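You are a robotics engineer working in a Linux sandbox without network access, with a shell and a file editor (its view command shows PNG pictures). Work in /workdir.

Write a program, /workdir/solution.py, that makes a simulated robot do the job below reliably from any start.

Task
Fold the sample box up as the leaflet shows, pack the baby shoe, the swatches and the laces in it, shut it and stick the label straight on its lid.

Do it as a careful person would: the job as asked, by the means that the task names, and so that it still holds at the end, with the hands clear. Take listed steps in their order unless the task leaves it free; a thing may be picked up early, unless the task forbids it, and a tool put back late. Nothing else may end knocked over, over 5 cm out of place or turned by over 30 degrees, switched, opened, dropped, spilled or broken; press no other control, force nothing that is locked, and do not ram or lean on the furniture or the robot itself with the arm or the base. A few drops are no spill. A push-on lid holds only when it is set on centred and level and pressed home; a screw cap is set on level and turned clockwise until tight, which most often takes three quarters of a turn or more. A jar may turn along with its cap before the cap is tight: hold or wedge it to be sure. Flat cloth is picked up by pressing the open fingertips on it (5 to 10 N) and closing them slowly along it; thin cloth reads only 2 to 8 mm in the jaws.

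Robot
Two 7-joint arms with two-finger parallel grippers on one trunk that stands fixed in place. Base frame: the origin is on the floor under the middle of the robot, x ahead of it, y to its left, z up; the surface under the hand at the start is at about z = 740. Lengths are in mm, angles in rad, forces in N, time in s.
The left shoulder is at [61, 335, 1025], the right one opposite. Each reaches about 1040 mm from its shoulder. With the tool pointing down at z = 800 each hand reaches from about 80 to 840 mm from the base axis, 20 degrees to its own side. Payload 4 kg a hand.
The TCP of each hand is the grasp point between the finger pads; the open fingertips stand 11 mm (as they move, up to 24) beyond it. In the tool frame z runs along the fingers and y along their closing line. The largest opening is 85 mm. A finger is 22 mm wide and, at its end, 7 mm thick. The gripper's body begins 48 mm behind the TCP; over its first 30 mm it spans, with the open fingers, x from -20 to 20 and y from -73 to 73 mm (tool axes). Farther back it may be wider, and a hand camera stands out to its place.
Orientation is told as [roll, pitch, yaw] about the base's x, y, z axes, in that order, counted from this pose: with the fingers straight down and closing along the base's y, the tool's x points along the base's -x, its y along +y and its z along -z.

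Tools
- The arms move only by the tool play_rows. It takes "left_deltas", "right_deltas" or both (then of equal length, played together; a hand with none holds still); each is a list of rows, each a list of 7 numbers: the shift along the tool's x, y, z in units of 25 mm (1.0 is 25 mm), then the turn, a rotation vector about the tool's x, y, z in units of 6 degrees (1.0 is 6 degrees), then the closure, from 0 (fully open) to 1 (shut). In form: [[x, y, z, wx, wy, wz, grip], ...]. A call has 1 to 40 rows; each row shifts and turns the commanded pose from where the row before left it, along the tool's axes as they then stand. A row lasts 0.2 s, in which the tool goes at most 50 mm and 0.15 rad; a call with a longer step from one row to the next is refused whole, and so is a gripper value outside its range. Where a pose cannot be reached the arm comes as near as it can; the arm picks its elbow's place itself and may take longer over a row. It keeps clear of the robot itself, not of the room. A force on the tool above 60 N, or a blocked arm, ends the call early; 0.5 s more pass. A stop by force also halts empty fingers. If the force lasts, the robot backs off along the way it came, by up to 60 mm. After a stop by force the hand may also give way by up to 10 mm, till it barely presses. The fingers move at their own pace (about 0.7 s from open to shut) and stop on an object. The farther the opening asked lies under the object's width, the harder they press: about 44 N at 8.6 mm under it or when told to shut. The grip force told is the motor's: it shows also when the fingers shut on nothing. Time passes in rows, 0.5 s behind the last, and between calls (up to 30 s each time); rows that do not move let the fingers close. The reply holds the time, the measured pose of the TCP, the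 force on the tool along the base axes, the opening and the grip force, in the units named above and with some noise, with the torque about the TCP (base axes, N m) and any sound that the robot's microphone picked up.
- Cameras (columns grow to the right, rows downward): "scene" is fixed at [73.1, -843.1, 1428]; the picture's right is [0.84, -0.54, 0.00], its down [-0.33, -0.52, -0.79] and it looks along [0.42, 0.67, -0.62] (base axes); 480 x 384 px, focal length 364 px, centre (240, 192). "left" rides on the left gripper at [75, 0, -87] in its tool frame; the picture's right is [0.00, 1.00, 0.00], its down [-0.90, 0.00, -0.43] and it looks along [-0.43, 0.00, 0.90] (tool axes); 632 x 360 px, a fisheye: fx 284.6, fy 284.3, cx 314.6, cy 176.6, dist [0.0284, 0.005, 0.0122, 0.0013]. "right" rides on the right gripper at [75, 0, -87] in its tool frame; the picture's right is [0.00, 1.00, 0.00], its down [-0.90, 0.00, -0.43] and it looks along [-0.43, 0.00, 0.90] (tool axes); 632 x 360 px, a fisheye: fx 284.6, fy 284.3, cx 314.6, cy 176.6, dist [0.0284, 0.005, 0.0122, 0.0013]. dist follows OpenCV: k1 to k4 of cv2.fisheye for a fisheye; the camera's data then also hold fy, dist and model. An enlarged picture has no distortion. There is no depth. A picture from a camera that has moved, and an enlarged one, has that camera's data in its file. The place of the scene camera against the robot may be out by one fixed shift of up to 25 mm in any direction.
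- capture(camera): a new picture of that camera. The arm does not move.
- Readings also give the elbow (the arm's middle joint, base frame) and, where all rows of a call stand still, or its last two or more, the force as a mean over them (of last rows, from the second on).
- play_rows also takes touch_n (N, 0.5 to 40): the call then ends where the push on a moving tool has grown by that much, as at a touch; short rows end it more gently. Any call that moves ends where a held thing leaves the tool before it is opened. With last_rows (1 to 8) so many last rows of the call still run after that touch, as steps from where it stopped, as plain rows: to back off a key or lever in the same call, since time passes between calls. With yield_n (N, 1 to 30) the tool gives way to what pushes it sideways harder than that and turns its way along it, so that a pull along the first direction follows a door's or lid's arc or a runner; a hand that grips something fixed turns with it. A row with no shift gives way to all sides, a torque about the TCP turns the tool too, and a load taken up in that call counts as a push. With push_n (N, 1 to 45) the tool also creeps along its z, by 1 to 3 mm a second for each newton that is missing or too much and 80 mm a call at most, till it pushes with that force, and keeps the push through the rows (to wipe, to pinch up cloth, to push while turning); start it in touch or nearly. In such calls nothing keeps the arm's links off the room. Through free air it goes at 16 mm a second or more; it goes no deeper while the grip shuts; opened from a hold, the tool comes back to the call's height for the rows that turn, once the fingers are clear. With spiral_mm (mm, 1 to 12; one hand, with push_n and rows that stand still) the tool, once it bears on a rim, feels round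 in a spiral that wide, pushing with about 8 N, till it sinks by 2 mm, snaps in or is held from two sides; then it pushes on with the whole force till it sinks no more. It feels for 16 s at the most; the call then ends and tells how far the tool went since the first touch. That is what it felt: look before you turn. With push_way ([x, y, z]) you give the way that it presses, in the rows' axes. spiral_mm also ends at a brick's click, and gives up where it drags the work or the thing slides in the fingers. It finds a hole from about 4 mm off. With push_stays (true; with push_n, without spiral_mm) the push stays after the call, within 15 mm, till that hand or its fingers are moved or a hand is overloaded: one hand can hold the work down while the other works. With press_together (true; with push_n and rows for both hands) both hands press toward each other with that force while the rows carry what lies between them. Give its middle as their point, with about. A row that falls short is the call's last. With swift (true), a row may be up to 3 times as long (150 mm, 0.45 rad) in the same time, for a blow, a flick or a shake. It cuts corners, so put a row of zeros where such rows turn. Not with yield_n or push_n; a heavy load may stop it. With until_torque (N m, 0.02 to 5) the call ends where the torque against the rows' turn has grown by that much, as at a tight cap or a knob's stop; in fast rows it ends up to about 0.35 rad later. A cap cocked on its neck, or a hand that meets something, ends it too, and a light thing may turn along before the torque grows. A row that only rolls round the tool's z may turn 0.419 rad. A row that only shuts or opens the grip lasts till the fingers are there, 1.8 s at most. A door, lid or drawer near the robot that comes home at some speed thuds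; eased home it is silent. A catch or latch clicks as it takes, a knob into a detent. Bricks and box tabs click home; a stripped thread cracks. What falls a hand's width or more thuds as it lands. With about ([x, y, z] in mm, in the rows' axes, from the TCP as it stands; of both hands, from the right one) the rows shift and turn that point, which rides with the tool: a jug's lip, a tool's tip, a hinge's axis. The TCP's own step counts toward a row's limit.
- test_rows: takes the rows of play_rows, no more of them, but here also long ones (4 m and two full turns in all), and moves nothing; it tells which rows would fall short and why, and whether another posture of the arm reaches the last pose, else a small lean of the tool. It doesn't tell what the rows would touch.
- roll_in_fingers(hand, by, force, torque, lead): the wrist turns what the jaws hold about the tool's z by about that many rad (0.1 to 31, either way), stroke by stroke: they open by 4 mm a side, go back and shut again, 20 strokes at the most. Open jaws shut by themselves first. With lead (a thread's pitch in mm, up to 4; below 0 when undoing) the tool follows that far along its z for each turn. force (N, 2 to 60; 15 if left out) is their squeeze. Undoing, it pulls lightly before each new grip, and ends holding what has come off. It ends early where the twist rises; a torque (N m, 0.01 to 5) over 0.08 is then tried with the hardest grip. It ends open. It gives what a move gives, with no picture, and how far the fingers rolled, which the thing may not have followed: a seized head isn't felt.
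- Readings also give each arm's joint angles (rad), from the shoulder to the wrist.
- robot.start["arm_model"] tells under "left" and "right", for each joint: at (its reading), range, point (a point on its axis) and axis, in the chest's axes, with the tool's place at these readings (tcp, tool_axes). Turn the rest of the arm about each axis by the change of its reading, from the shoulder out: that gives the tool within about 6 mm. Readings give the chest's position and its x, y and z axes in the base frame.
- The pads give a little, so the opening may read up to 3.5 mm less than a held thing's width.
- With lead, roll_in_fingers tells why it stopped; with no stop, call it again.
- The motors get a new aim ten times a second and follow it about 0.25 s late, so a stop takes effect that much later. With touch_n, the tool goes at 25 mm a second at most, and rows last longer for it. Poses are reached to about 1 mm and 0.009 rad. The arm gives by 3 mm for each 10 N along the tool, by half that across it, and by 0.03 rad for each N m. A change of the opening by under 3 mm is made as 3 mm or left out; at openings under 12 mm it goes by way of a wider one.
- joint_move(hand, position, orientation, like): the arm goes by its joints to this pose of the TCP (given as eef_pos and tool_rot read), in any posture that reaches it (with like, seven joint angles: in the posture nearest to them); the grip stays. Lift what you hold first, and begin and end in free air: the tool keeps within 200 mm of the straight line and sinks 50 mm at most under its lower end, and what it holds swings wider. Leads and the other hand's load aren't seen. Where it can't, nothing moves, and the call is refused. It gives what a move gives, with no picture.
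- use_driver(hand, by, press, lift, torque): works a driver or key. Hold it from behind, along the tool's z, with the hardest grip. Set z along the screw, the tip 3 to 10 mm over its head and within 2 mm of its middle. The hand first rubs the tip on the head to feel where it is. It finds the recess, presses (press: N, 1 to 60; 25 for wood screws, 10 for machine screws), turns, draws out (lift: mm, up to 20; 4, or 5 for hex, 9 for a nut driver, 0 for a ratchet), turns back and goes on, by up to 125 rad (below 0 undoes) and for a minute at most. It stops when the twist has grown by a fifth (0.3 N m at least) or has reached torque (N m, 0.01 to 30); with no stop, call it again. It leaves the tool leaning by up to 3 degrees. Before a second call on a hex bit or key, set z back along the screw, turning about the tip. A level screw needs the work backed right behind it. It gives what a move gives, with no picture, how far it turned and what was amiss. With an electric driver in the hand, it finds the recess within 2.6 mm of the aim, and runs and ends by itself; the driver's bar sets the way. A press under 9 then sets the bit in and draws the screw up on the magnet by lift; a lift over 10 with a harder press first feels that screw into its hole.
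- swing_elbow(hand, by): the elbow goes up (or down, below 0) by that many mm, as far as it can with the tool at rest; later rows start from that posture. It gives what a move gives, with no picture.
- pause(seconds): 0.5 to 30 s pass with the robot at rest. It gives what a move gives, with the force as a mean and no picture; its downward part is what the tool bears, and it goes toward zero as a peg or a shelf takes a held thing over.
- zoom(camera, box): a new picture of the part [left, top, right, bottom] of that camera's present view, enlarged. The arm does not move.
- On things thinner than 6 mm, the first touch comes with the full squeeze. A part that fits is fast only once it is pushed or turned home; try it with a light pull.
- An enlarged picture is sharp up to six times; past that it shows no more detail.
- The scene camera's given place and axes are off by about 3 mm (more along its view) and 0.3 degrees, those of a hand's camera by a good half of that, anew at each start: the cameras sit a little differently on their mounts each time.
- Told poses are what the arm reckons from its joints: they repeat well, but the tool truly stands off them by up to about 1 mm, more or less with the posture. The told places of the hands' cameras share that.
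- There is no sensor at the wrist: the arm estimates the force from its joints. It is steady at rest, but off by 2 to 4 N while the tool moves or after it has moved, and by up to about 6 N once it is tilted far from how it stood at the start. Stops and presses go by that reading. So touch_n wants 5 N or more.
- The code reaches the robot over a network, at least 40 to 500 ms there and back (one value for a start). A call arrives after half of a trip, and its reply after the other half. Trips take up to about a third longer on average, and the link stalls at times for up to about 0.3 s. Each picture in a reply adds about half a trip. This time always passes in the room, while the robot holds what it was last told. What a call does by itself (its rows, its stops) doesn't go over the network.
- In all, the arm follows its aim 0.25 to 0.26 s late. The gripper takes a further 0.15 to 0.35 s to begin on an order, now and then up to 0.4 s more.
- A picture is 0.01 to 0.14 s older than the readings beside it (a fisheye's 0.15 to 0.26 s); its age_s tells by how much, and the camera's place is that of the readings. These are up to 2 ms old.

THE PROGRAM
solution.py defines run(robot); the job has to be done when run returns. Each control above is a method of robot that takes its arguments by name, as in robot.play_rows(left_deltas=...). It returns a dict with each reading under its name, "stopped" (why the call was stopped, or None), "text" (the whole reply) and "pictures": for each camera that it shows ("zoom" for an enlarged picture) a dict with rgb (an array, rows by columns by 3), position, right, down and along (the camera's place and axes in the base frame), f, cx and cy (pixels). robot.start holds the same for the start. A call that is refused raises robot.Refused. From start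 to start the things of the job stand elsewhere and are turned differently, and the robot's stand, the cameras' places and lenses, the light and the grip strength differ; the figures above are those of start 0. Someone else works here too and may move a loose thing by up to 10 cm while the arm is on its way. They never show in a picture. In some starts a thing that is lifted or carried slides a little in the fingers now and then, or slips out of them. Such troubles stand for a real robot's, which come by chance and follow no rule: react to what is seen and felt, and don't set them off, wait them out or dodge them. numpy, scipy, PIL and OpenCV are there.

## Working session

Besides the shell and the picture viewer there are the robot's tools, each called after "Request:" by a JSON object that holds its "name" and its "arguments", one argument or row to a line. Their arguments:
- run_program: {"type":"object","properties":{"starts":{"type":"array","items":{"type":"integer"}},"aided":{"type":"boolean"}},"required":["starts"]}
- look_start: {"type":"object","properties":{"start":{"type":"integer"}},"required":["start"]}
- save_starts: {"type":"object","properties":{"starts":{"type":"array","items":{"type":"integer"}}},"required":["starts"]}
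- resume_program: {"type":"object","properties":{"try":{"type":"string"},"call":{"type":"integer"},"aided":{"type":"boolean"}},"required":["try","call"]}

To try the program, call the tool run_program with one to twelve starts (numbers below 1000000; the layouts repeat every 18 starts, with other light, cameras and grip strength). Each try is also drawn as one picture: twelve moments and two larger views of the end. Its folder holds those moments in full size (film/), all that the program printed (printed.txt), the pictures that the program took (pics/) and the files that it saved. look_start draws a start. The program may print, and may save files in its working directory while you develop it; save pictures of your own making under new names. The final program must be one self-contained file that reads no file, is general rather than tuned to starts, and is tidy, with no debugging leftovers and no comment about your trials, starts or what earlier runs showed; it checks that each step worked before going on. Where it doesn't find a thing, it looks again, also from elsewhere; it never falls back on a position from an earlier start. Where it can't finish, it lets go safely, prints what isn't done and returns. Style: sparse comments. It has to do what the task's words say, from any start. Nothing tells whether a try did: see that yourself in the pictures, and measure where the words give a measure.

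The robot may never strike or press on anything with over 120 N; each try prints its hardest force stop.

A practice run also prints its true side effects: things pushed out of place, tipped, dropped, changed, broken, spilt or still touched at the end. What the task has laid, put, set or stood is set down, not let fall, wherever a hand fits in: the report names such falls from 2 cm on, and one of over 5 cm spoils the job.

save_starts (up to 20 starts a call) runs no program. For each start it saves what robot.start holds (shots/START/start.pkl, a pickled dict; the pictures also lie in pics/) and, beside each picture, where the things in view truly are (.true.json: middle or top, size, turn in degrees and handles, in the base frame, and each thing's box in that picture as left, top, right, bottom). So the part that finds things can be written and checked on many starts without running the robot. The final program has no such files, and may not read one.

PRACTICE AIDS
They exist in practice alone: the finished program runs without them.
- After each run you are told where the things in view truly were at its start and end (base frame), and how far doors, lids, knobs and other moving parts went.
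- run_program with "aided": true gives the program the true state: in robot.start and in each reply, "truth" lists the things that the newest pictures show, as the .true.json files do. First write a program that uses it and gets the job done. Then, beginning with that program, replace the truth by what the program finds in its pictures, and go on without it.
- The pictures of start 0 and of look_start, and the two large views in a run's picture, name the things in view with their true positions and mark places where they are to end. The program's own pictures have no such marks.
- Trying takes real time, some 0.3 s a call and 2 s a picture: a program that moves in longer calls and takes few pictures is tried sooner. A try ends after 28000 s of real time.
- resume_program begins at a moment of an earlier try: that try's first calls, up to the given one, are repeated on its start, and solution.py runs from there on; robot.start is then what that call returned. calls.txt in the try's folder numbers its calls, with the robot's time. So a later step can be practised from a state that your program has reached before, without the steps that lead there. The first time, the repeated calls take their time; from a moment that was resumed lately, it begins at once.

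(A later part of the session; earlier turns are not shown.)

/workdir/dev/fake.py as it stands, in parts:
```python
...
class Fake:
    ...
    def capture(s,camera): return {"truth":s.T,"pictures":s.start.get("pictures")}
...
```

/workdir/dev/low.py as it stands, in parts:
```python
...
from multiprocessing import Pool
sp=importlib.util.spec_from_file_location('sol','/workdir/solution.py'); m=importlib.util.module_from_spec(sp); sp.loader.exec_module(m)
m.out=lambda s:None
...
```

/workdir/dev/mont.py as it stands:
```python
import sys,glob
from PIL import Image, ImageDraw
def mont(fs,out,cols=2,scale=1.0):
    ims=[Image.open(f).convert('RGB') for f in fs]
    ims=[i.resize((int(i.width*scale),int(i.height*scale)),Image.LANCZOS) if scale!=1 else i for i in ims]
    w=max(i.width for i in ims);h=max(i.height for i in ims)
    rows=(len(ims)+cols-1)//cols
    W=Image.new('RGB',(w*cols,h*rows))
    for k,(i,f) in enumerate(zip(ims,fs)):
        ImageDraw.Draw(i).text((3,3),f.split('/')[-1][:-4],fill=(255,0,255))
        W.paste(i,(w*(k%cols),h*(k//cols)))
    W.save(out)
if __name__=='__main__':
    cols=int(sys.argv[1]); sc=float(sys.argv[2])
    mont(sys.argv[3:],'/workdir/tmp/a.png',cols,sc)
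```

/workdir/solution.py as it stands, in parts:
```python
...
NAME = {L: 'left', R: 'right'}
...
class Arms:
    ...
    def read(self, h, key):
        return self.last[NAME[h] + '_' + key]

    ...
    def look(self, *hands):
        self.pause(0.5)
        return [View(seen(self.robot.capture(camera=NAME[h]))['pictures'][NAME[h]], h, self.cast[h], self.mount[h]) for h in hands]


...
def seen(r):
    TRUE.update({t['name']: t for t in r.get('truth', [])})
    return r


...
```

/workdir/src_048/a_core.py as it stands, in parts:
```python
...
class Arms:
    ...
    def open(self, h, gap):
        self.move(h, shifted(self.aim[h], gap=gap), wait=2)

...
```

Request:
{"name": "run_program", "arguments": {
  "starts": [432,433,409,439,440,441,442,443,444,450],
  "aided": true
}}

```text
start 432: the program ran to its end; ended at 640 s after 284 calls; force stops 0; side effects: none; picture: runs/078_start432/film.png
truly, at the start (base frame, mm): sample box middle [514.0, -91.0, 741.0], turned -85.0 degrees; baby shoe middle [385.0, -427.0, 762.0], turned -132.0 degrees; sample box inside top [518.0, -90.0, 743.0], turned -85.0 degrees; swatches middle [559.0, -394.0, 748.0], turned 166.0 degrees; laces middle [342.0, 80.0, 749.0], turned 142.0 degrees; label middle [548.0, 233.0, 815.0], turned -120.0 degrees; sample box left outer wall middle [502.0, 36.0, 741.0], turned to 0.0 degrees (shut 90.0, open 0.0); sample box left wall top middle [498.0, 73.0, 741.0], turned to 0.0 degrees (shut 90.0, open 0.0); sample box left front ear middle [406.0, 18.0, 741.0], turned to -0.0 degrees (shut 90.0, open 0.0); sample box left inner wall middle [495.0, 110.0, 741.0], turned to 0.0 degrees (shut 90.0, open 0.0); sample box left back ear middle [599.0, 37.0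, 741.0], turned to 0.0 degrees (shut 90.0, open 0.0); sample box front wall middle [417.0, -100.0, 741.0], turned to 0.0 degrees (shut 90.0, open 0.0); label feeder middle [580.0, 214.0, 777.0], turned -120.0 degrees; sample box back wall middle [612.0, -81.0, 741.0], turned to -0.0 degrees (shut 90.0, open 0.0); football boot middle [483.0, -558.0, 775.0], turned 90.0 degrees; sample box right inner wall middle [533.0, -292.0, 741.0], turned to 0.0 degrees (shut 90.0, open 0.0)
truly, at the end (base frame, mm): label middle [477.0, -149.0, 809.0], turned -89.0 degrees; sample box right wall top middle [474.0, -216.0, 810.0], turned to 79.9 degrees (shut 90.0, open 0.0); sample box right outer wall middle [474.0, -219.0, 776.0], turned to 89.7 degrees (shut 90.0, open 0.0); sample box right lid wing middle [474.0, -203.0, 782.0], turned to 102.1 degrees (shut 90.0, open 0.0); label feeder middle [580.0, 214.0, 777.0], turned -120.0 degrees; sample box lid middle [472.0, -126.0, 807.0], turned to 91.1 degrees (shut 90.0, open 0.0); sample box back wall middle [535.0, -124.0, 776.0], turned to 91.1 degrees (shut 90.0, open 0.0); football boot middle [483.0, -558.0, 775.0], turned 90.0 degrees; sample box front wall middle [408.0, -128.0, 775.0], turned to 89.3 degrees (shut 90.0, open 0.0); leaflet middle [759.0, -466.0, 873.0], turned -90.0 degrees; sample box left wall top middle [470.0, -36.0, 810.0], turned to 82.9 degrees (shut 90.0, open 0.0); sample box left lid wing middle [470.0, -50.0, 782.0], turned to 103.2 degrees (shut 90.0, open 0.0); sample box left inner wall middle [470.0, -40.0, 777.0], turned to 96.5 degrees (shut 90.0, open 0.0); sample box left outer wall middle [469.0, -32.0, 776.0], turned to 89.6 degrees (shut 90.0, open 0.0)
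truly, parts that move: sample box left outer wall turns from 90 (shut) to 0 (open) degrees: 0 at the start, -0.1 to 90.5 on the way, 89.6 at the end; sample box left wall top turns from 90 (shut) to 0 (open) degrees: 0 at the start, 0 to 88.7 on the way, 82.9 at the end; sample box left front ear turns from 90 (shut) to 0 (open) degrees: -0 at the start, -0 to 170.8 on the way, 89.6 at the end; sample box left inner wall turns from 90 (shut) to 0 (open) degrees: 0 at the start, 0 to 136.9 on the way, 96.5 at the end; sample box left back ear turns from 90 (shut) to 0 (open) degrees: 0 at the start, 0 to 172 on the way, 89.6 at the end; sample box front wall turns from 90 (shut) to 0 (open) degrees: 0 at the start, 0 to 141.9 on the way, 89.3 at the end; sample box back wall turns from 90 (shut) to 0 (open) degrees: -0 at the start, -0.7 to 128.3 on the way, 91.1 at the end; sample box right inner wall turns from 90 (shut) to 0 (open) degrees: 0 at the start, 0 to 134.8 on the way, 99.4 at the end

start 433: the program ran to its end; ended at 582 s after 294 calls; force stops 0; side effects: none; picture: runs/078_start433/film.png
truly, at the start (base frame, mm): sample box middle [467.0, 71.0, 741.0], turned -92.0 degrees; baby shoe middle [435.0, -240.0, 762.0], turned 10.0 degrees; sample box inside top [471.0, 70.0, 743.0], turned -92.0 degrees; swatches middle [554.0, -246.0, 748.0], turned -8.0 degrees; laces middle [346.0, 261.0, 749.0], turned 169.0 degrees; label middle [607.0, 314.0, 815.0], turned -95.0 degrees; sample box left inner wall middle [474.0, 272.0, 741.0], turned to 0.0 degrees (shut 90.0, open 0.0); sample box left wall top middle [473.0, 235.0, 741.0], turned to 0.0 degrees (shut 90.0, open 0.0); sample box left outer wall middle [472.0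, 198.0, 741.0], turned to 0.0 degrees (shut 90.0, open 0.0); sample box right wall top middle [461.0, -94.0, 741.0], turned to 0.0 degrees (shut 90.0, open 0.0); sample box right inner wall middle [459.0, -131.0, 741.0], turned to 0.0 degrees (shut 90.0, open 0.0); label feeder middle [644.0, 311.0, 777.0], turned -95.0 degrees; sample box right outer wall middle [462.0, -57.0, 741.0], turned to 0.0 degrees (shut 90.0, open 0.0); sample box left front ear middle [375.0, 193.0, 741.0], turned to -0.0 degrees (shut 90.0, open 0.0); sample box left back ear middle [568.0, 186.0, 741.0], turned to 0.0 degrees (shut 90.0, open 0.0); sample box right front ear middle [366.0, -44.0, 741.0], turned to -0.0 degrees (shut 90.0, open 0.0)
truly, at the end (base frame, mm): label middle [506.0, 8.0, 809.0], turned -89.0 degrees; football boot middle [483.0, -408.0, 775.0], turned 90.0 degrees; label feeder middle [644.0, 311.0, 777.0], turned -95.0 degrees; sample box left wall top middle [501.0, 120.0, 810.0], turned to 80.1 degrees (shut 90.0, open 0.0); sample box left outer wall middle [501.0, 123.0, 776.0], turned to 89.7 degrees (shut 90.0, open 0.0); sample box left inner wall middle [501.0, 116.0, 777.0], turned to 99.2 degrees (shut 90.0, open 0.0); leaflet middle [780.0, -317.0, 873.0], turned -89.0 degrees; sample box left lid wing middle [502.0, 106.0, 782.0], turned to 103.2 degrees (shut 90.0, open 0.0); sample box right wall top middle [502.0, -61.0, 810.0], turned to 81.1 degrees (shut 90.0, open 0.0); sample box right outer wall middle [502.0, -64.0, 776.0], turned to 89.7 degrees (shut 90.0, open 0.0); sample box right inner wall middle [502.0, -57.0, 777.0], turned to 98.3 degrees (shut 90.0, open 0.0); sample box lid middle [502.0, 30.0, 807.0], turned to 91.1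 degrees (shut 90.0, open 0.0); shoe jack middle [525.0, -649.0, 793.0], turned 180.0 degrees; sample box back wall middle [565.0, 30.0, 776.0], turned to 91.0 degrees (shut 90.0, open 0.0); sample box front wall middle [438.0, 29.0, 775.0], turned to 89.4 degrees (shut 90.0, open 0.0)
truly, parts that move: sample box left inner wall turns from 90 (shut) to 0 (open) degrees: 0 at the start, 0 to 135.1 on the way, 99.2 at the end; sample box left wall top turns from 90 (shut) to 0 (open) degrees: 0 at the start, 0 to 87.6 on the way, 80.1 at the end; sample box left outer wall turns from 90 (shut) to 0 (open) degrees: 0 at the start, 0 to 90.5 on the way, 89.7 at the end; sample box right wall top turns from 90 (shut) to 0 (open) degrees: 0 at the start, -0.4 to 89.8 on the way, 81.1 at the end; sample box right inner wall turns from 90 (shut) to 0 (open) degrees: 0 at the start, 0 to 131.9 on the way, 98.3 at the end; sample box right outer wall turns from 90 (shut) to 0 (open) degrees: 0 at the start, -1.9 to 90.5 on the way, 89.7 at the end; sample box left front ear turns from 90 (shut) to 0 (open) degrees: -0 at the start, -0 to 172 on the way, 89.6 at the end; sample box left back ear turns from 90 (shut) to 0 (open) degrees: 0 at the start, 0 to 172 on the way, 89.6 at the end

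start 409: the program ran to its end; ended at 633 s after 284 calls; force stops 0; side effects: none; picture: runs/078_start409/film.png
truly, at the start (base frame, mm): sample box middle [376.0, -65.0, 741.0], turned -94.0 degrees; baby shoe middle [333.0, -393.0, 762.0], turned 62.0 degrees; sample box inside top [380.0, -65.0, 743.0], turned -94.0 degrees; swatches middle [458.0, -433.0, 748.0], turned 109.0 degrees; laces middle [290.0, 190.0, 749.0], turned 91.0 degrees; label middle [482.0, 255.0, 815.0], turned -123.0 degrees; label feeder middle [513.0, 234.0, 777.0], turned -123.0 degrees; sample box left inner wall middle [391.0, 136.0, 741.0], turned to 0.0 degrees (shut 90.0, open 0.0); sample box left wall top middle [388.0, 99.0, 741.0], turned to 0.0 degrees (shut 90.0, open 0.0); sample box left outer wall middle [385.0, 62.0, 741.0], turned to 0.0 degrees (shut 90.0, open 0.0); sample box left back ear middle [481.0, 46.0, 741.0], turned to 0.0 degrees (shut 90.0, open 0.0); sample box left lid wing middle [579.0, 27.0, 741.0], turned to 0.0 degrees (shut 90.0, open 0.0); sample box left front ear middle [288.0, 61.0, 741.0], turned to -0.0 degrees (shut 90.0, open 0.0); sample box right inner wall middle [361.0, -266.0, 741.0], turned to 0.0 degrees (shut 90.0, open 0.0); sample box right wall top middle [363.0, -229.0, 741.0], turned to 0.0 degrees (shut 90.0, open 0.0); sample box back wall middle [474.0, -72.0, 741.0], turned to -0.0 degrees (shut 90.0, open 0.0)
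truly, at the end (base frame, mm): sample box inside top [470.0, -87.0, 743.0], turned -92.0 degrees; label middle [469.0, -112.0, 809.0], turned -92.0 degrees; label feeder middle [513.0, 234.0, 777.0], turned -123.0 degrees; sample box right wall top middle [463.0, -177.0, 810.0], turned to 85.1 degrees (shut 90.0, open 0.0); sample box right outer wall middle [463.0, -180.0, 776.0], turned to 89.6 degrees (shut 90.0, open 0.0); sample box right lid wing middle [464.0, -164.0, 782.0], turned to 101.8 degrees (shut 90.0, open 0.0); leaflet middle [739.0, -459.0, 873.0], turned -90.0 degrees; sample box lid middle [466.0, -87.0, 807.0], turned to 91.1 degrees (shut 90.0, open 0.0); football boot middle [433.0, -558.0, 775.0], turned 90.0 degrees; sample box back wall middle [529.0, -89.0, 776.0], turned to 91.1 degrees (shut 90.0, open 0.0); sample box front wall middle [402.0, -85.0, 775.0], turned to 89.3 degrees (shut 90.0, open 0.0); sample box left wall top middle [469.0, 3.0, 810.0], turned to 81.8 degrees (shut 90.0, open 0.0); sample box left lid wing middle [469.0, -11.0, 782.0], turned to 103.2 degrees (shut 90.0, open 0.0); sample box left outer wall middle [469.0, 7.0, 776.0], turned to 89.7 degrees (shut 90.0, open 0.0); sample box left inner wall middle [469.0, -1.0, 777.0], turned to 97.6 degrees (shut 90.0, open 0.0); light switch rocker middle [833.0, 450.0, 1193.0], turned to 7.0 degrees (shut -7.0, open 7.0)
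truly, parts that move: sample box left inner wall turns from 90 (shut) to 0 (open) degrees: 0 at the start, 0 to 135.7 on the way, 97.6 at the end; sample box left wall top turns from 90 (shut) to 0 (open) degrees: 0 at the start, 0 to 88.7 on the way, 81.8 at the end; sample box left outer wall turns from 90 (shut) to 0 (open) degrees: 0 at the start, 0 to 90.5 on the way, 89.7 at the end; sample box left back ear turns from 90 (shut) to 0 (open) degrees: 0 at the start, 0 to 172 on the way, 89.6 at the end; sample box left lid wing turns from 90 (shut) to 0 (open) degrees: 0 at the start, -1.5 to 172 on the way, 103.2 at the end; sample box left front ear turns from 90 (shut) to 0 (open) degrees: -0 at the start, -1.3 to 172 on the way, 89.6 at the end; sample box right inner wall turns from 90 (shut) to 0 (open) degrees: 0 at the start, 0 to 132.3 on the way, 94.3 at the end; sample box right wall top turns from 90 (shut) to 0 (open) degrees: 0 at the start, 0 to 89.1 on the way, 85.1 at the end

start 439: the program ran to its end; ended at 608 s after 297 calls; force stops 0; side effects: none; picture: runs/078_start439/film.png
truly, at the start (base frame, mm): sample box middle [369.0, -42.0, 741.0], turned -75.0 degrees; baby shoe middle [396.0, -361.0, 762.0], turned -121.0 degrees; sample box inside top [373.0, -41.0, 743.0], turned -75.0 degrees; swatches middle [576.0, -399.0, 748.0], turned -3.0 degrees; laces middle [376.0, 272.0, 749.0], turned 129.0 degrees; label middle [565.0, 297.0, 815.0], turned -123.0 degrees; sample box right inner wall middle [420.0, -237.0, 741.0], turned to 0.0 degrees (shut 90.0, open 0.0); sample box right wall top middle [410.0, -202.0, 741.0], turned to 0.0 degrees (shut 90.0, open 0.0); sample box right back ear middle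 [492.0, -133.0, 741.0], turned to 0.0 degrees (shut 90.0, open 0.0); sample box right outer wall middle [401.0, -166.0, 741.0], turned to 0.0 degrees (shut 90.0, open 0.0); sample box right lid wing middle [585.0, -97.0, 741.0], turned to 0.0 degrees (shut 90.0, open 0.0); sample box left back ear middle [432.0, 97.0, 741.0], turned to 0.0 degrees (shut 90.0, open 0.0); sample box right front ear middle [305.0, -182.0, 741.0], turned to -0.0 degrees (shut 90.0, open 0.0); sample box left lid wing middle [530.0, 111.0, 741.0], turned to 0.0 degrees (shut 90.0, open 0.0); sample box left wall top middle [327.0, 117.0, 741.0], turned to 0.0 degrees (shut 90.0, open 0.0); sample box left inner wall middle [317.0, 153.0, 741.0], turned to 0.0 degrees (shut 90.0, open 0.0)
truly, at the end (base frame, mm): label middle [465.0, -74.0, 809.0], turned -98.0 degrees; label feeder middle [596.0, 277.0, 777.0], turned -123.0 degrees; sample box right wall top middle [451.0, -139.0, 810.0], turned to 82.2 degrees (shut 90.0, open 0.0); football boot middle [433.0, -508.0, 775.0], turned 90.0 degrees; leaflet middle [739.0, -425.0, 873.0], turned -90.0 degrees; sample box right outer wall middle [451.0, -143.0, 776.0], turned to 89.6 degrees (shut 90.0, open 0.0); sample box right lid wing middle [453.0, -126.0, 782.0], turned to 101.7 degrees (shut 90.0, open 0.0); sample box lid middle [463.0, -50.0, 807.0], turned to 91.1 degrees (shut 90.0, open 0.0); sample box back wall middle [525.0, -58.0, 776.0], turned to 91.0 degrees (shut 90.0, open 0.0); sample box left wall top middle [474.0, 40.0, 810.0], turned to 79.8 degrees (shut 90.0, open 0.0); sample box left outer wall middle [475.0, 43.0, 776.0], turned to 89.7 degrees (shut 90.0, open 0.0); sample box left inner wall middle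 [474.0, 36.0, 777.0], turned to 99.5 degrees (shut 90.0, open 0.0); sample box left lid wing middle [473.0, 26.0, 782.0], turned to 103.1 degrees (shut 90.0, open 0.0); sample box front wall middle [399.0, -42.0, 775.0], turned to 89.4 degrees (shut 90.0, open 0.0)
truly, parts that move: sample box right inner wall turns from 90 (shut) to 0 (open) degrees: 0 at the start, 0 to 133.7 on the way, 97.1 at the end; sample box right wall top turns from 90 (shut) to 0 (open) degrees: 0 at the start, 0 to 89.4 on the way, 82.2 at the end; sample box right back ear turns from 90 (shut) to 0 (open) degrees: 0 at the start, -0.8 to 172 on the way, 89.6 at the end; sample box right outer wall turns from 90 (shut) to 0 (open) degrees: 0 at the start, -1.9 to 90.5 on the way, 89.6 at the end; sample box right lid wing turns from 90 (shut) to 0 (open) degrees: 0 at the start, -1.5 to 172 on the way, 101.7 at the end; sample box left back ear turns from 90 (shut) to 0 (open) degrees: 0 at the start, -0.9 to 172 on the way, 89.6 at the end; sample box right front ear turns from 90 (shut) to 0 (open) degrees: -0 at the start, -10.4 to 166 on the way, 89.6 at the end; sample box left lid wing turns from 90 (shut) to 0 (open) degrees: 0 at the start, -1.5 to 172 on the way, 103.1 at the end

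start 440: the program ran to its end; ended at 627 s after 282 calls; force stops 0; side effects: none; picture: runs/078_start440/film.png
truly, at the start (base frame, mm): sample box middle [387.0, -6.0, 741.0], turned -94.0 degrees; baby shoe middle [378.0, -318.0, 762.0], turned -71.0 degrees; sample box inside top [391.0, -6.0, 743.0], turned -94.0 degrees; swatches middle [501.0, -303.0, 748.0], turned -14.0 degrees; laces middle [342.0, 334.0, 749.0], turned 126.0 degrees; label middle [545.0, 301.0, 815.0], turned -74.0 degrees; sample box right back ear middle [475.0, -131.0, 741.0], turned to 0.0 degrees (shut 90.0, open 0.0); sample box right lid wing middle [574.0, -127.0, 741.0], turned to 0.0 degrees (shut 90.0, open 0.0); label feeder middle [581.0, 311.0, 777.0], turned -74.0 degrees; sample box right wall top middle [376.0, -171.0, 741.0], turned to 0.0 degrees (shut 90.0, open 0.0); sample box right inner wall middle [373.0, -207.0, 741.0], turned to 0.0 degrees (shut 90.0, open 0.0); sample box right outer wall middle [378.0, -133.0, 741.0], turned to 0.0 degrees (shut 90.0, open 0.0); sample box left inner wall middle [402.0, 195.0, 741.0], turned to 0.0 degrees (shut 90.0, open 0.0); sample box left back ear middle [492.0, 105.0, 741.0], turned to 0.0 degrees (shut 90.0, open 0.0); sample box left wall top middle [399.0, 158.0, 741.0], turned to 0.0 degrees (shut 90.0, open 0.0); sample box back wall middle [485.0, -13.0, 741.0], turned to -0.0 degrees (shut 90.0, open 0.0)
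truly, at the end (base frame, mm): label middle [516.0, -27.0, 809.0], turned -88.0 degrees; label feeder middle [581.0, 311.0, 777.0], turned -74.0 degrees; football boot middle [483.0, -458.0, 775.0], turned 90.0 degrees; leaflet middle [742.0, -367.0, 873.0], turned -91.0 degrees; sample box right wall top middle [517.0, -96.0, 810.0], turned to 83.3 degrees (shut 90.0, open 0.0); sample box left wall top middle [510.0, 84.0, 810.0], turned to 82.3 degrees (shut 90.0, open 0.0); sample box right outer wall middle [517.0, -100.0, 776.0], turned to 89.6 degrees (shut 90.0, open 0.0); sample box right inner wall middle [517.0, -93.0, 777.0], turned to 96.1 degrees (shut 90.0, open 0.0); sample box right lid wing middle [517.0, -83.0, 782.0], turned to 102.0 degrees (shut 90.0, open 0.0); sample box left outer wall middle [510.0, 87.0, 776.0], turned to 89.6 degrees (shut 90.0, open 0.0); sample box left inner wall middle [510.0, 80.0, 777.0], turned to 97.1 degrees (shut 90.0, open 0.0); sample box left lid wing middle [511.0, 70.0, 782.0], turned to 103.2 degrees (shut 90.0, open 0.0); sample box lid middle [514.0, -6.0, 807.0], turned to 91.0 degrees (shut 90.0, open 0.0); sample box front wall middle [449.0, -9.0, 775.0], turned to 89.3 degrees (shut 90.0, open 0.0); sample box back wall middle [577.0, -4.0, 776.0], turned to 91.1 degrees (shut 90.0, open 0.0); shoe jack middle [525.0, -699.0, 793.0], turned 180.0 degrees
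truly, parts that move: sample box right back ear turns from 90 (shut) to 0 (open) degrees: 0 at the start, -0.1 to 172 on the way, 89.6 at the end; sample box right lid wing turns from 90 (shut) to 0 (open) degrees: 0 at the start, -1.5 to 172 on the way, 102 at the end; sample box right wall top turns from 90 (shut) to 0 (open) degrees: 0 at the start, 0 to 86.8 on the way, 83.3 at the end; sample box right inner wall turns from 90 (shut) to 0 (open) degrees: 0 at the start, 0 to 133 on the way, 96.1 at the end; sample box right outer wall turns from 90 (shut) to 0 (open) degrees: 0 at the start, -1.8 to 90.4 on the way, 89.6 at the end; sample box left inner wall turns from 90 (shut) to 0 (open) degrees: 0 at the start, 0 to 135.7 on the way, 97.1 at the end; sample box left back ear turns from 90 (shut) to 0 (open) degrees: 0 at the start, -0.1 to 170.8 on the way, 89.6 at the end; sample box left wall top turns from 90 (shut) to 0 (open) degrees: 0 at the start, 0 to 89.2 on the way, 82.3 at the end

start 441: the program ran to its end; ended at 588 s after 279 calls; force stops 0; side effects: none; picture: runs/078_start441/film.png
truly, at the start (base frame, mm): sample box middle [373.0, 96.0, 741.0], turned -96.0 degrees; baby shoe middle [266.0, -158.0, 762.0], turned 166.0 degrees; sample box inside top [377.0, 95.0, 743.0], turned -96.0 degrees; swatches middle [583.0, -207.0, 748.0], turned -103.0 degrees; laces middle [297.0, 326.0, 749.0], turned 101.0 degrees; label middle [454.0, 423.0, 815.0], turned -95.0 degrees; sample box right lid wing middle [557.0, -31.0, 741.0], turned to 0.0 degrees (shut 90.0, open 0.0); sample box right back ear middle [458.0, -32.0, 741.0], turned to 0.0 degrees (shut 90.0, open 0.0); label feeder middle [491.0,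 420.0, 777.0], turned -95.0 degrees; leaflet middle [739.0, -275.0, 873.0], turned -90.0 degrees; sample box right inner wall middle [353.0, -105.0, 741.0], turned to 0.0 degrees (shut 90.0, open 0.0); sample box right wall top middle [357.0, -68.0, 741.0], turned to 0.0 degrees (shut 90.0, open 0.0); sample box right outer wall middle [361.0, -31.0, 741.0], turned to 0.0 degrees (shut 90.0, open 0.0); sample box lid middle [567.0, 76.0, 741.0], turned to -0.0 degrees (shut 90.0, open 0.0); football boot middle [433.0, -358.0, 775.0], turned 90.0 degrees; sample box back wall middle [471.0, 86.0, 741.0], turned to 0.0 degrees (shut 90.0, open 0.0)
truly, at the end (base frame, mm): label middle [463.0, 36.0, 809.0], turned -90.0 degrees; label feeder middle [490.0, 419.0, 777.0], turned -95.0 degrees; football boot middle [433.0, -358.0, 775.0], turned 90.0 degrees; sample box left wall top middle [462.0, 149.0, 810.0], turned to 79.9 degrees (shut 90.0, open 0.0); leaflet middle [739.0, -275.0, 873.0], turned -90.0 degrees; sample box left outer wall middle [462.0, 152.0, 776.0], turned to 89.7 degrees (shut 90.0, open 0.0); sample box left inner wall middle [462.0, 145.0, 777.0], turned to 99.4 degrees (shut 90.0, open 0.0); sample box left lid wing middle [462.0, 135.0, 782.0], turned to 103.2 degrees (shut 90.0, open 0.0); shoe jack middle [475.0, -599.0, 793.0], turned -180.0 degrees; sample box lid middle [462.0, 58.0, 807.0], turned to 91.1 degrees (shut 90.0, open 0.0); sample box back wall middle [525.0, 58.0, 776.0], turned to 91.0 degrees (shut 90.0, open 0.0); sample box right wall top middle [461.0, -32.0, 810.0], turned to 78.4 degrees (shut 90.0, open 0.0); sample box tuck flap middle [400.0, 59.0, 774.0], turned to 88.6 degrees (shut 90.0, open 0.0); sample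 box front wall middle [397.0, 59.0, 775.0], turned to 89.3 degrees (shut 90.0, open 0.0); sample box right outer wall middle [461.0, -35.0, 776.0], turned to 89.7 degrees (shut 90.0, open 0.0); sample box right inner wall middle [461.0, -28.0, 777.0], turned to 100.9 degrees (shut 90.0, open 0.0)
truly, parts that move: sample box right lid wing turns from 90 (shut) to 0 (open) degrees: 0 at the start, -1.3 to 172 on the way, 102.2 at the end; sample box right back ear turns from 90 (shut) to 0 (open) degrees: 0 at the start, -0.3 to 172 on the way, 89.6 at the end; sample box right inner wall turns from 90 (shut) to 0 (open) degrees: 0 at the start, 0 to 132.8 on the way, 100.9 at the end; sample box right wall top turns from 90 (shut) to 0 (open) degrees: 0 at the start, -0.2 to 88 on the way, 78.4 at the end; sample box right outer wall turns from 90 (shut) to 0 (open) degrees: 0 at the start, -1.9 to 90.5 on the way, 89.7 at the end; sample box lid turns from 90 (shut) to 0 (open) degrees: -0 at the start, -47.7 to 91.1 on the way, 91.1 at the end; sample box back wall turns from 90 (shut) to 0 (open) degrees: 0 at the start, -0.6 to 134.4 on the way, 91 at the end; sample box left back ear turns from 90 (shut) to 0 (open) degrees: 0 at the start, -0.4 to 172 on the way, 89.6 at the end

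start 442: the program ran to its end; ended at 652 s after 287 calls; force stops 0; side effects: none; picture: runs/078_start442/film.png
truly, at the start (base frame, mm): sample box middle [495.0, 68.0, 741.0], turned -116.0 degrees; baby shoe middle [697.0, -179.0, 762.0], turned 101.0 degrees; sample box inside top [498.0, 67.0, 743.0], turned -116.0 degrees; swatches middle [521.0, -162.0, 748.0], turned 102.0 degrees; laces middle [463.0, 332.0, 749.0], turned -10.0 degrees; label middle [657.0, 386.0, 815.0], turned -115.0 degrees; sample box right back ear middle [530.0, -81.0, 741.0], turned to 0.0 degrees (shut 90.0, open 0.0); sample box left inner wall middle [583.0, 250.0, 741.0], turned to 0.0 degrees (shut 90.0, open 0.0); sample box left wall top middle [567.0, 217.0, 741.0], turned to 0.0 degrees (shut 90.0, open 0.0); sample box right lid wing middle [624.0, -113.0, 741.0], turned to 0.0 degrees (shut 90.0, open 0.0); sample box left front ear middle [459.0, 217.0, 741.0], turned to -0.0 degrees (shut 90.0, open 0.0); sample box left outer wall middle [550.0, 183.0, 741.0], turned to 0.0 degrees (shut 90.0, open 0.0); sample box right outer wall middle [439.0, -47.0, 741.0], turned to 0.0 degrees (shut 90.0, open 0.0); sample box right wall top middle [423.0, -80.0, 741.0], turned to 0.0 degrees (shut 90.0, open 0.0); sample box back wall middle [583.0, 26.0, 741.0], turned to -0.0 degrees (shut 90.0, open 0.0); sample box right inner wall middle [407.0, -113.0, 741.0], turned to 0.0 degrees (shut 90.0, open 0.0)
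truly, at the end (base frame, mm): label middle [542.0, 75.0, 809.0], turned -101.0 degrees; football boot middle [583.0, -408.0, 775.0], turned 90.0 degrees; sample box left wall top middle [556.0, 186.0, 810.0], turned to 80.6 degrees (shut 90.0, open 0.0); sample box left outer wall middle [557.0, 189.0, 776.0], turned to 89.7 degrees (shut 90.0, open 0.0); sample box left inner wall middle [556.0, 182.0, 777.0], turned to 98.7 degrees (shut 90.0, open 0.0); sample box left lid wing middle [554.0, 172.0, 782.0], turned to 103.2 degrees (shut 90.0, open 0.0); label feeder middle [690.0, 370.0, 777.0], turned -115.0 degrees; sample box lid middle [540.0, 97.0, 807.0], turned to 91.1 degrees (shut 90.0, open 0.0); sample box front wall middle [476.0, 110.0, 775.0], turned to 89.4 degrees (shut 90.0, open 0.0); sample box tuck flap middle [479.0, 109.0, 774.0], turned to 88.5 degrees (shut 90.0, open 0.0); sample box back wall middle [601.0, 85.0, 776.0], turned to 91.0 degrees (shut 90.0, open 0.0); sample box right wall top middle [522.0, 9.0, 810.0], turned to 81.0 degrees (shut 90.0, open 0.0); shoe jack middle [625.0, -649.0, 793.0], turned 180.0 degrees; sample box right outer wall middle [521.0, 6.0, 776.0], turned to 89.7 degrees (shut 90.0, open 0.0); leaflet middle [881.0, -314.0, 873.0], turned -90.0 degrees
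truly, parts that move: sample box right back ear turns from 90 (shut) to 0 (open) degrees: 0 at the start, 0 to 172 on the way, 89.6 at the end; sample box left inner wall turns from 90 (shut) to 0 (open) degrees: 0 at the start, 0 to 133 on the way, 98.7 at the end; sample box left wall top turns from 90 (shut) to 0 (open) degrees: 0 at the start, 0 to 86.2 on the way, 80.6 at the end; sample box right lid wing turns from 90 (shut) to 0 (open) degrees: 0 at the start, -1.5 to 172 on the way, 101.8 at the end; sample box left front ear turns from 90 (shut) to 0 (open) degrees: -0 at the start, -0 to 171.5 on the way, 89.6 at the end; sample box left outer wall turns from 90 (shut) to 0 (open) degrees: 0 at the start, -0.1 to 90.5 on the way, 89.7 at the end; sample box right outer wall turns from 90 (shut) to 0 (open) degrees: 0 at the start, -1.9 to 90.5 on the way, 89.7 at the end; sample box right wall top turns from 90 (shut) to 0 (open) degrees: 0 at the start, 0 to 85.6 on the way, 81 at the end

start 443: the program ran to its end; ended at 573 s after 283 calls; force stops 0; side effects: none; picture: runs/078_start443/film.png
truly, at the start (base frame, mm): sample box middle [408.0, -93.0, 741.0], turned -79.0 degrees; baby shoe middle [317.0, -336.0, 762.0], turned -110.0 degrees; sample box inside top [412.0, -92.0, 743.0], turned -79.0 degrees; swatches middle [517.0, -373.0, 748.0], turned -156.0 degrees; laces middle [287.0, 176.0, 749.0], turned -23.0 degrees; label middle [417.0, 296.0, 815.0], turned -69.0 degrees; label feeder middle [452.0, 309.0, 777.0], turned -69.0 degrees; sample box left back ear middle [481.0, 42.0, 741.0], turned to 0.0 degrees (shut 90.0, open 0.0); sample box left lid wing middle [580.0, 49.0, 741.0], turned to 0.0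 degrees (shut 90.0, open 0.0); leaflet middle [720.0, -412.0, 873.0], turned -91.0 degrees; sample box left inner wall middle [370.0, 105.0, 741.0], turned to 0.0 degrees (shut 90.0, open 0.0); sample box right inner wall middle [446.0, -291.0, 741.0], turned to 0.0 degrees (shut 90.0, open 0.0); sample box left wall top middle [377.0, 69.0, 741.0], turned to 0.0 degrees (shut 90.0, open 0.0); sample box right wall top middle [439.0, -255.0, 741.0], turned to 0.0 degrees (shut 90.0, open 0.0); football boot middle [433.0, -508.0, 775.0], turned 90.0 degrees; sample box left outer wall middle [384.0, 32.0, 741.0], turned to 0.0 degrees (shut 90.0, open 0.0)
truly, at the end (base frame, mm): label middle [476.0, -60.0, 809.0], turned -90.0 degrees; label feeder middle [451.0, 314.0, 777.0], turned -71.0 degrees; leaflet middle [720.0, -412.0, 873.0], turned -91.0 degrees; sample box right wall top middle [468.0, -130.0, 810.0], turned to 82.7 degrees (shut 90.0, open 0.0); football boot middle [433.0, -508.0, 775.0], turned 90.0 degrees; sample box right outer wall middle [468.0, -133.0, 776.0], turned to 89.6 degrees (shut 90.0, open 0.0); sample box right inner wall middle [468.0, -126.0, 777.0], turned to 96.7 degrees (shut 90.0, open 0.0); sample box right lid wing middle [469.0, -116.0, 782.0], turned to 101.6 degrees (shut 90.0, open 0.0); sample box left wall top middle [471.0, 51.0, 810.0], turned to 80.0 degrees (shut 90.0, open 0.0); sample box lid middle [470.0, -40.0, 807.0], turned to 91.1 degrees (shut 90.0, open 0.0); sample box left outer wall middle [471.0, 54.0, 776.0], turned to 89.7 degrees (shut 90.0, open 0.0); sample box left inner wall middle [471.0, 47.0, 777.0], turned to 99.3 degrees (shut 90.0, open 0.0); sample box back wall middle [533.0, -40.0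, 776.0], turned to 91.0 degrees (shut 90.0, open 0.0); sample box left lid wing middle [471.0, 37.0, 782.0], turned to 103.2 degrees (shut 90.0, open 0.0); sample box tuck flap middle [408.0, -39.0, 774.0], turned to 88.5 degrees (shut 90.0, open 0.0); sample box front wall middle [405.0, -39.0, 775.0], turned to 89.4 degrees (shut 90.0, open 0.0)
truly, parts that move: sample box left back ear turns from 90 (shut) to 0 (open) degrees: 0 at the start, 0 to 172 on the way, 89.6 at the end; sample box left lid wing turns from 90 (shut) to 0 (open) degrees: 0 at the start, -1.4 to 172 on the way, 103.2 at the end; sample box left inner wall turns from 90 (shut) to 0 (open) degrees: 0 at the start, 0 to 135.3 on the way, 99.3 at the end; sample box right inner wall turns from 90 (shut) to 0 (open) degrees: 0 at the start, 0 to 131.1 on the way, 96.7 at the end; sample box left wall top turns from 90 (shut) to 0 (open) degrees: 0 at the start, 0 to 89.3 on the way, 80 at the end; sample box right wall top turns from 90 (shut) to 0 (open) degrees: 0 at the start, -0.3 to 88.3 on the way, 82.7 at the end; sample box left outer wall turns from 90 (shut) to 0 (open) degrees: 0 at the start, -0.1 to 90.5 on the way, 89.7 at the end; sample box right outer wall turns from 90 (shut) to 0 (open) degrees: 0 at the start, -1.9 to 90.5 on the way, 89.6 at the end

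start 444: the program ran to its end; ended at 594 s after 281 calls; force stops 0; side effects: none; picture: runs/078_start444/film.png
truly, at the start (base frame, mm): sample box middle [532.0, 60.0, 741.0], turned -81.0 degrees; baby shoe middle [625.0, -255.0, 762.0], turned -11.0 degrees; sample box inside top [536.0, 60.0, 743.0], turned -81.0 degrees; swatches middle [333.0, -173.0, 748.0], turned 163.0 degrees; laces middle [340.0, 398.0, 749.0], turned -23.0 degrees; label middle [623.0, 323.0, 815.0], turned -94.0 degrees; sample box right front ear middle [456.0, -73.0, 741.0], turned to -0.0 degrees (shut 90.0, open 0.0); sample box right wall top middle [559.0, -103.0, 741.0], turned to 0.0 degrees (shut 90.0, open 0.0); sample box right inner wall middle [565.0, -139.0, 741.0], turned to 0.0 degrees (shut 90.0, open 0.0); sample box right outer wall middle [553.0, -66.0, 741.0], turned to 0.0 degrees (shut 90.0, open 0.0); sample box left inner wall middle [500.0, 259.0, 741.0], turned to 0.0 degrees (shut 90.0, open 0.0); sample box left wall top middle [506.0, 222.0, 741.0], turned to 0.0 degrees (shut 90.0, open 0.0); sample box front wall middle [436.0, 44.0, 741.0], turned to 0.0 degrees (shut 90.0, open 0.0); sample box left outer wall middle [512.0, 186.0, 741.0], turned to 0.0 degrees (shut 90.0, open 0.0); sample box left front ear middle [418.0, 162.0, 741.0], turned to -0.0 degrees (shut 90.0, open 0.0); label feeder middle [660.0, 321.0, 777.0], turned -94.0 degrees
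truly, at the end (base frame, mm): label middle [427.0, 32.0, 809.0], turned -92.0 degrees; football boot middle [483.0, -408.0, 775.0], turned 90.0 degrees; label feeder middle [660.0, 321.0, 777.0], turned -94.0 degrees; sample box left wall top middle [429.0, 144.0, 810.0], turned to 80.9 degrees (shut 90.0, open 0.0); sample box left outer wall middle [429.0, 147.0, 776.0], turned to 89.7 degrees (shut 90.0, open 0.0); sample box left inner wall middle [429.0, 140.0, 777.0], turned to 98.4 degrees (shut 90.0, open 0.0); sample box left lid wing middle [429.0, 130.0, 782.0], turned to 103.2 degrees (shut 90.0, open 0.0); leaflet middle [789.0, -325.0, 873.0], turned -90.0 degrees; sample box lid middle [426.0, 53.0, 807.0], turned to 91.1 degrees (shut 90.0, open 0.0); sample box right wall top middle [422.0, -37.0, 810.0], turned to 83.6 degrees (shut 90.0, open 0.0); sample box back wall middle [489.0, 51.0, 776.0], turned to 91.0 degrees (shut 90.0, open 0.0); shoe jack middle [525.0, -649.0, 793.0], turned 180.0 degrees; sample box right outer wall middle [422.0, -40.0, 776.0], turned to 89.6 degrees (shut 90.0, open 0.0); sample box right inner wall middle [423.0, -33.0, 777.0], turned to 95.7 degrees (shut 90.0, open 0.0); sample box front wall middle [362.0, 56.0, 775.0], turned to 89.3 degrees (shut 90.0, open 0.0)
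truly, parts that move: sample box right front ear turns from 90 (shut) to 0 (open) degrees: -0 at the start, -11.1 to 168.7 on the way, 89.6 at the end; sample box right wall top turns from 90 (shut) to 0 (open) degrees: 0 at the start, -0.2 to 88.9 on the way, 83.6 at the end; sample box right inner wall turns from 90 (shut) to 0 (open) degrees: 0 at the start, 0 to 130 on the way, 95.7 at the end; sample box right outer wall turns from 90 (shut) to 0 (open) degrees: 0 at the start, -1.8 to 90.5 on the way, 89.6 at the end; sample box left inner wall turns from 90 (shut) to 0 (open) degrees: 0 at the start, 0 to 135.2 on the way, 98.4 at the end; sample box left wall top turns from 90 (shut) to 0 (open) degrees: 0 at the start, 0 to 88.3 on the way, 80.9 at the end; sample box front wall turns from 90 (shut) to 0 (open) degrees: 0 at the start, 0 to 141.6 on the way, 89.3 at the end; sample box left outer wall turns from 90 (shut) to 0 (open) degrees: 0 at the start, -0.1 to 90.5 on the way, 89.7 at the end

start 450: the program ran to its end; ended at 709 s after 293 calls; force stops 0; side effects: none; picture: runs/078_start450/film.png
truly, at the start (base frame, mm): sample box middle [514.0, -91.0, 741.0], turned -85.0 degrees; baby shoe middle [385.0, -427.0, 762.0], turned -132.0 degrees; sample box inside top [518.0, -90.0, 743.0], turned -85.0 degrees; swatches middle [559.0, -394.0, 748.0], turned 166.0 degrees; laces middle [342.0, 80.0, 749.0], turned 142.0 degrees; label middle [548.0, 233.0, 815.0], turned -120.0 degrees; label feeder middle [580.0, 214.0, 777.0], turned -120.0 degrees; sample box left inner wall middle [495.0, 110.0, 741.0], turned to 0.0 degrees (shut 90.0, open 0.0); sample box left wall top middle [498.0, 74.0, 741.0], turned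 to 0.0 degrees (shut 90.0, open 0.0); sample box left outer wall middle [502.0, 36.0, 741.0], turned to 0.0 degrees (shut 90.0, open 0.0); sample box left back ear middle [599.0, 37.0, 741.0], turned to 0.0 degrees (shut 90.0, open 0.0); sample box left front ear middle [406.0, 18.0, 741.0], turned to -0.0 degrees (shut 90.0, open 0.0); sample box right inner wall middle [533.0, -291.0, 741.0], turned to 0.0 degrees (shut 90.0, open 0.0); sample box right front ear middle [429.0, -218.0, 741.0], turned to -0.0 degrees (shut 90.0, open 0.0); sample box right wall top middle [530.0, -255.0, 741.0], turned to 0.0 degrees (shut 90.0, open 0.0); sample box left lid wing middle [698.0, 35.0, 741.0], turned to 0.0 degrees (shut 90.0, open 0.0)
truly, at the end (base frame, mm): label middle [396.0, -160.0, 809.0], turned -101.0 degrees; sample box right wall top middle [376.0, -226.0, 810.0], turned to 80.6 degrees (shut 90.0, open 0.0); label feeder middle [580.0, 214.0, 777.0], turned -120.0 degrees; sample box right outer wall middle [375.0, -230.0, 776.0], turned to 89.7 degrees (shut 90.0, open 0.0); sample box right lid wing middle [379.0, -213.0, 782.0], turned to 102.2 degrees (shut 90.0, open 0.0); sample box right inner wall middle [377.0, -223.0, 777.0], turned to 98.7 degrees (shut 90.0, open 0.0); sample box back wall middle [455.0, -150.0, 776.0], turned to 91.0 degrees (shut 90.0, open 0.0); sample box lid middle [393.0, -138.0, 807.0], turned to 91.1 degrees (shut 90.0, open 0.0); football boot middle [483.0, -558.0, 775.0], turned 90.0 degrees; leaflet middle [759.0, -466.0, 873.0], turned -90.0 degrees; sample box front wall middle [329.0, -126.0, 775.0], turned to 89.3 degrees (shut 90.0, open 0.0); sample box left wall top middle [410.0, -49.0, 810.0], turned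 to 79.9 degrees (shut 90.0, open 0.0); sample box left lid wing middle [407.0, -63.0, 782.0], turned to 103.2 degrees (shut 90.0, open 0.0); sample box left inner wall middle [409.0, -53.0, 777.0], turned to 99.4 degrees (shut 90.0, open 0.0); sample box left outer wall middle [410.0, -46.0, 776.0], turned to 89.7 degrees (shut 90.0, open 0.0)
truly, parts that move: sample box left inner wall turns from 90 (shut) to 0 (open) degrees: 0 at the start, 0 to 137.1 on the way, 99.4 at the end; sample box left wall top turns from 90 (shut) to 0 (open) degrees: 0 at the start, 0 to 89 on the way, 79.9 at the end; sample box left outer wall turns from 90 (shut) to 0 (open) degrees: 0 at the start, -0.1 to 90.5 on the way, 89.7 at the end; sample box left back ear turns from 90 (shut) to 0 (open) degrees: 0 at the start, 0 to 172 on the way, 89.6 at the end; sample box left front ear turns from 90 (shut) to 0 (open) degrees: -0 at the start, -0 to 170.8 on the way, 89.6 at the end; sample box right inner wall turns from 90 (shut) to 0 (open) degrees: 0 at the start, 0 to 133.4 on the way, 98.7 at the end; sample box right front ear turns from 90 (shut) to 0 (open) degrees: -0 at the start, -10.5 to 168.3 on the way, 89.6 at the end; sample box right wall top turns from 90 (shut) to 0 (open) degrees: 0 at the start, -0.1 to 88.1 on the way, 80.6 at the end
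```

```bash
cd /workdir; dev/sum.sh 078 2>/dev/null; grep -H unw runs/078_start*/log.txt | cut -c1-150
```

```text
409(13) set[26.6, 5.2, 17.4] clk22 out[0, 0] ajar0.00 label(1,-23,-0.3) laid-0.6 
432(0) set[27.8, 1.6, 16.9] clk22 out[0, 0] ajar0.00 label(2,-22,-0.1) laid-0.3 
433(1) missed*1 set[27.5, 1.9, 17.1] clk22 out[0, 0] ajar0.00 label(2,-20,0.5) laid0.5 
439(7) set[31.0, 7.7, 16.4] clk22 out[0, 0] ajar0.00 label(3,-22,0.0) laid-0.3 
       !! t562 left hand out of reach, : row 2 (row 2: joint 4, 5 at its end ; short by 11.0 mm and 0.0 rad)
       !! t566 left hand out of reach, : row 1 (row 1: joint 4, 5 at its end ; short by 13.0 mm and 0.0 rad)
440(8) set[30.4, 1.4, 16.7] clk22 out[0, 0] ajar0.00 label(-0,-20,-0.2) laid-0.6 
441(9) set[26.0, 11.0, 22.3] clk22 out[0, 0] ajar0.00 label(-0,-22,0.7) laid0.1 
442(10) set[28.0, 2.2, 17.5] clk22 out[0, 0] ajar0.00 label(4,-22,0.3) laid-0.1 
       !! t267 stopped in row 13 (left hand): the held thing left the tool
443(11) laid*2 set[29.1, 12.2, 16.8] clk22 out[0, 0] ajar0.00 label(4,-19,0.3) laid0.6 
444(12) set[26.3, 2.0, 16.4] clk22 out[0, 0] ajar0.00 label(-1,-20,0.7) laid0.4 
       !! t152 stopped in row 13 (right hand): the held thing left the tool
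450(0) set[27.4, 1.9, 16.9] clk22 out[0, 07] ajar0.00 label(5,-21,-0.2) laid0.7 
runs/078_start409/log.txt:   unwind [123.0, -38.0, 81.0, 93.0, 37.0, 92.0, 138.0] 
runs/078_start409/log.txt:   unwound [-25.0, 4.0, -26.0, 95.0, 2.0, 82.0, 28.0] 
```

View /workdir/runs/078_start450/film.png

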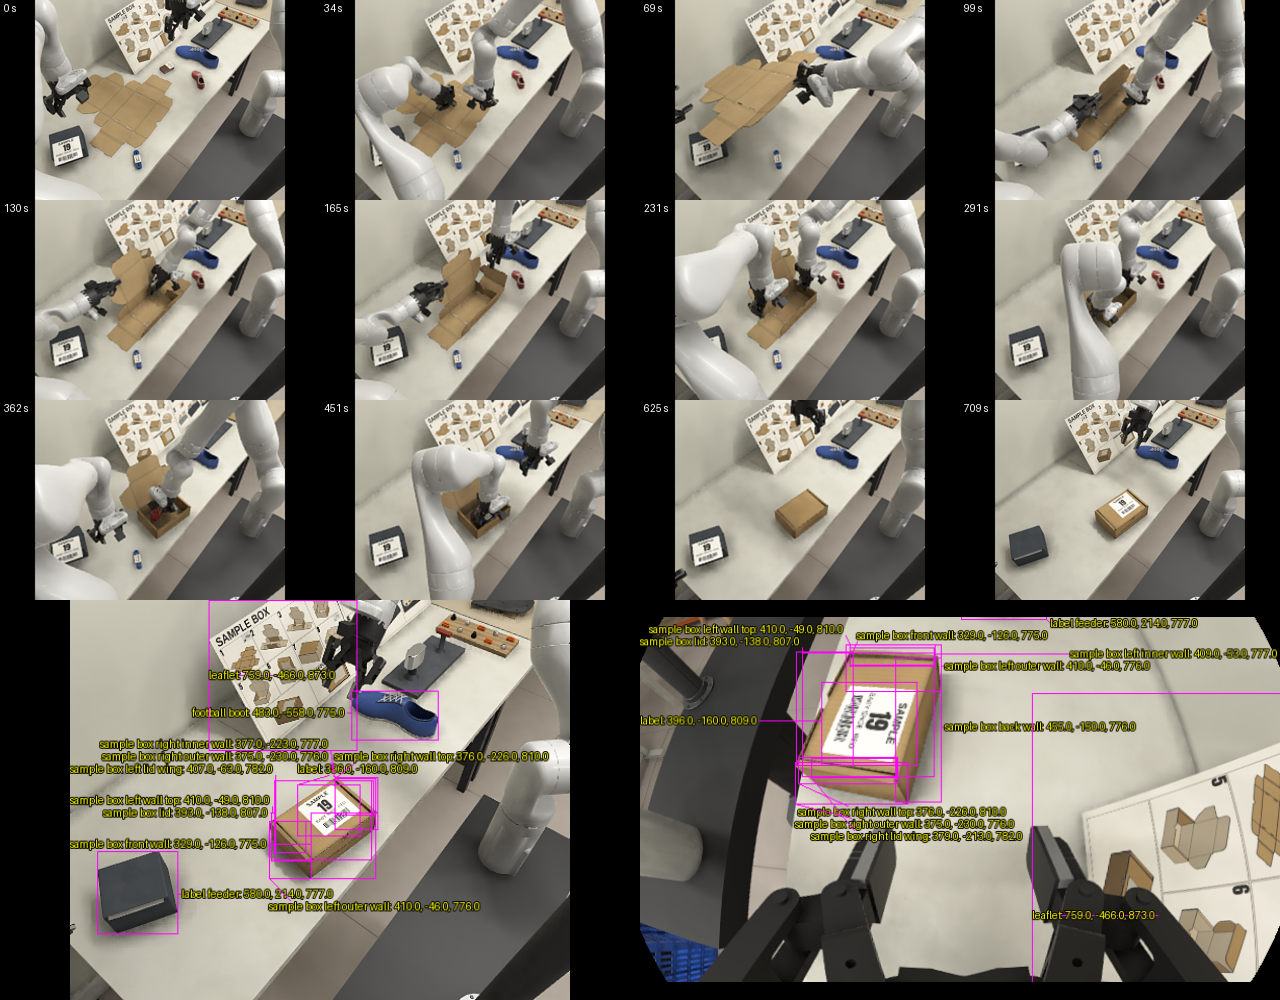

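```bash
cd /workdir; cat > dev/final.py <<'PY'
import re, glob, py_compile
s = ''.join(open(f).read() for f in sorted(glob.glob('/workdir/src/[a-f]_*.py')))
s = ''.join(l for l in s.splitlines(True) if not re.match(r'\s+(log|note|trace)\(', l))
s = s.replace("seen(self.robot.capture(camera=NAME[h]))", "self.robot.capture(camera=NAME[h])")
open('/workdir/solution.py', 'w').write(s)
py_compile.compile('/workdir/solution.py', doraise=True)
print(len(s.splitlines()), 'lines; longest', max(map(len, s.splitlines())))
PY
python3 dev/final.py; python3 -m pyflakes solution.py 2>&1 | head; grep -n -E '\b(log|note|trace|seen|truth|open)\b' solution.py; awk 'length>135{print FILENAME": "FNR": "length}' solution.py
```

```text
1436 lines; longest 151
python3.13: No module named pyflakes
382:    warm, steps = np.log(rgb[:, 0] / rgb[:, 2]), np.arange(-0.45, 0.7, 0.01)
399:        warm, rosy = np.log(r / b), np.log(r / g)
506:    """The frame near F whose edges lie on those seen, and how unsure it is at the worst (mm or degrees)."""
543:        step = np.log(np.maximum(light[2:], 0.05) / np.maximum(light[:-2], 0.05))
646:    """The near edge of the table and the places at which the things were last seen."""
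654:    def note(self, views):
693:        self.note(views[2:])
783:    """The least angle by which the front wall stands up, as seen from over its edge."""
1059:    """The pose q, moved out to the lane where the way to it leads past the open lid."""
solution.py: 408: 151
solution.py: 979: 137
```

```bash
cd /workdir; ls runs/078_start450/pics | grep png | tail -12; ls | head -40; ls tmp | head -60; grep -rl -i leaflet dev 2>/dev/null | head
```

```text
263_right.png
290_right.png
293_right.png
298_left.png
301_left.png
302_right.png
305_left.png
308_left.png
309_right.png
322_right.png
332_right.png
340_right.png
__pycache__
dev
pics
runs
shots
solution.py
src
src_048
start0
tmp
a.png
blank.npy
leaf.png
light.pkl
new.py
scenes0.png
scenes1.png
src_045
src_before_fix
t.py
t1.py
t2.py
t3.py
```

```bash
cd /workdir; python3 dev/mont.py 2 1.0 runs/078_start450/pics/{301_left,302_right,305_left,308_left,309_right,322_right,332_right,340_right}.png
```

```text
(no output)
```

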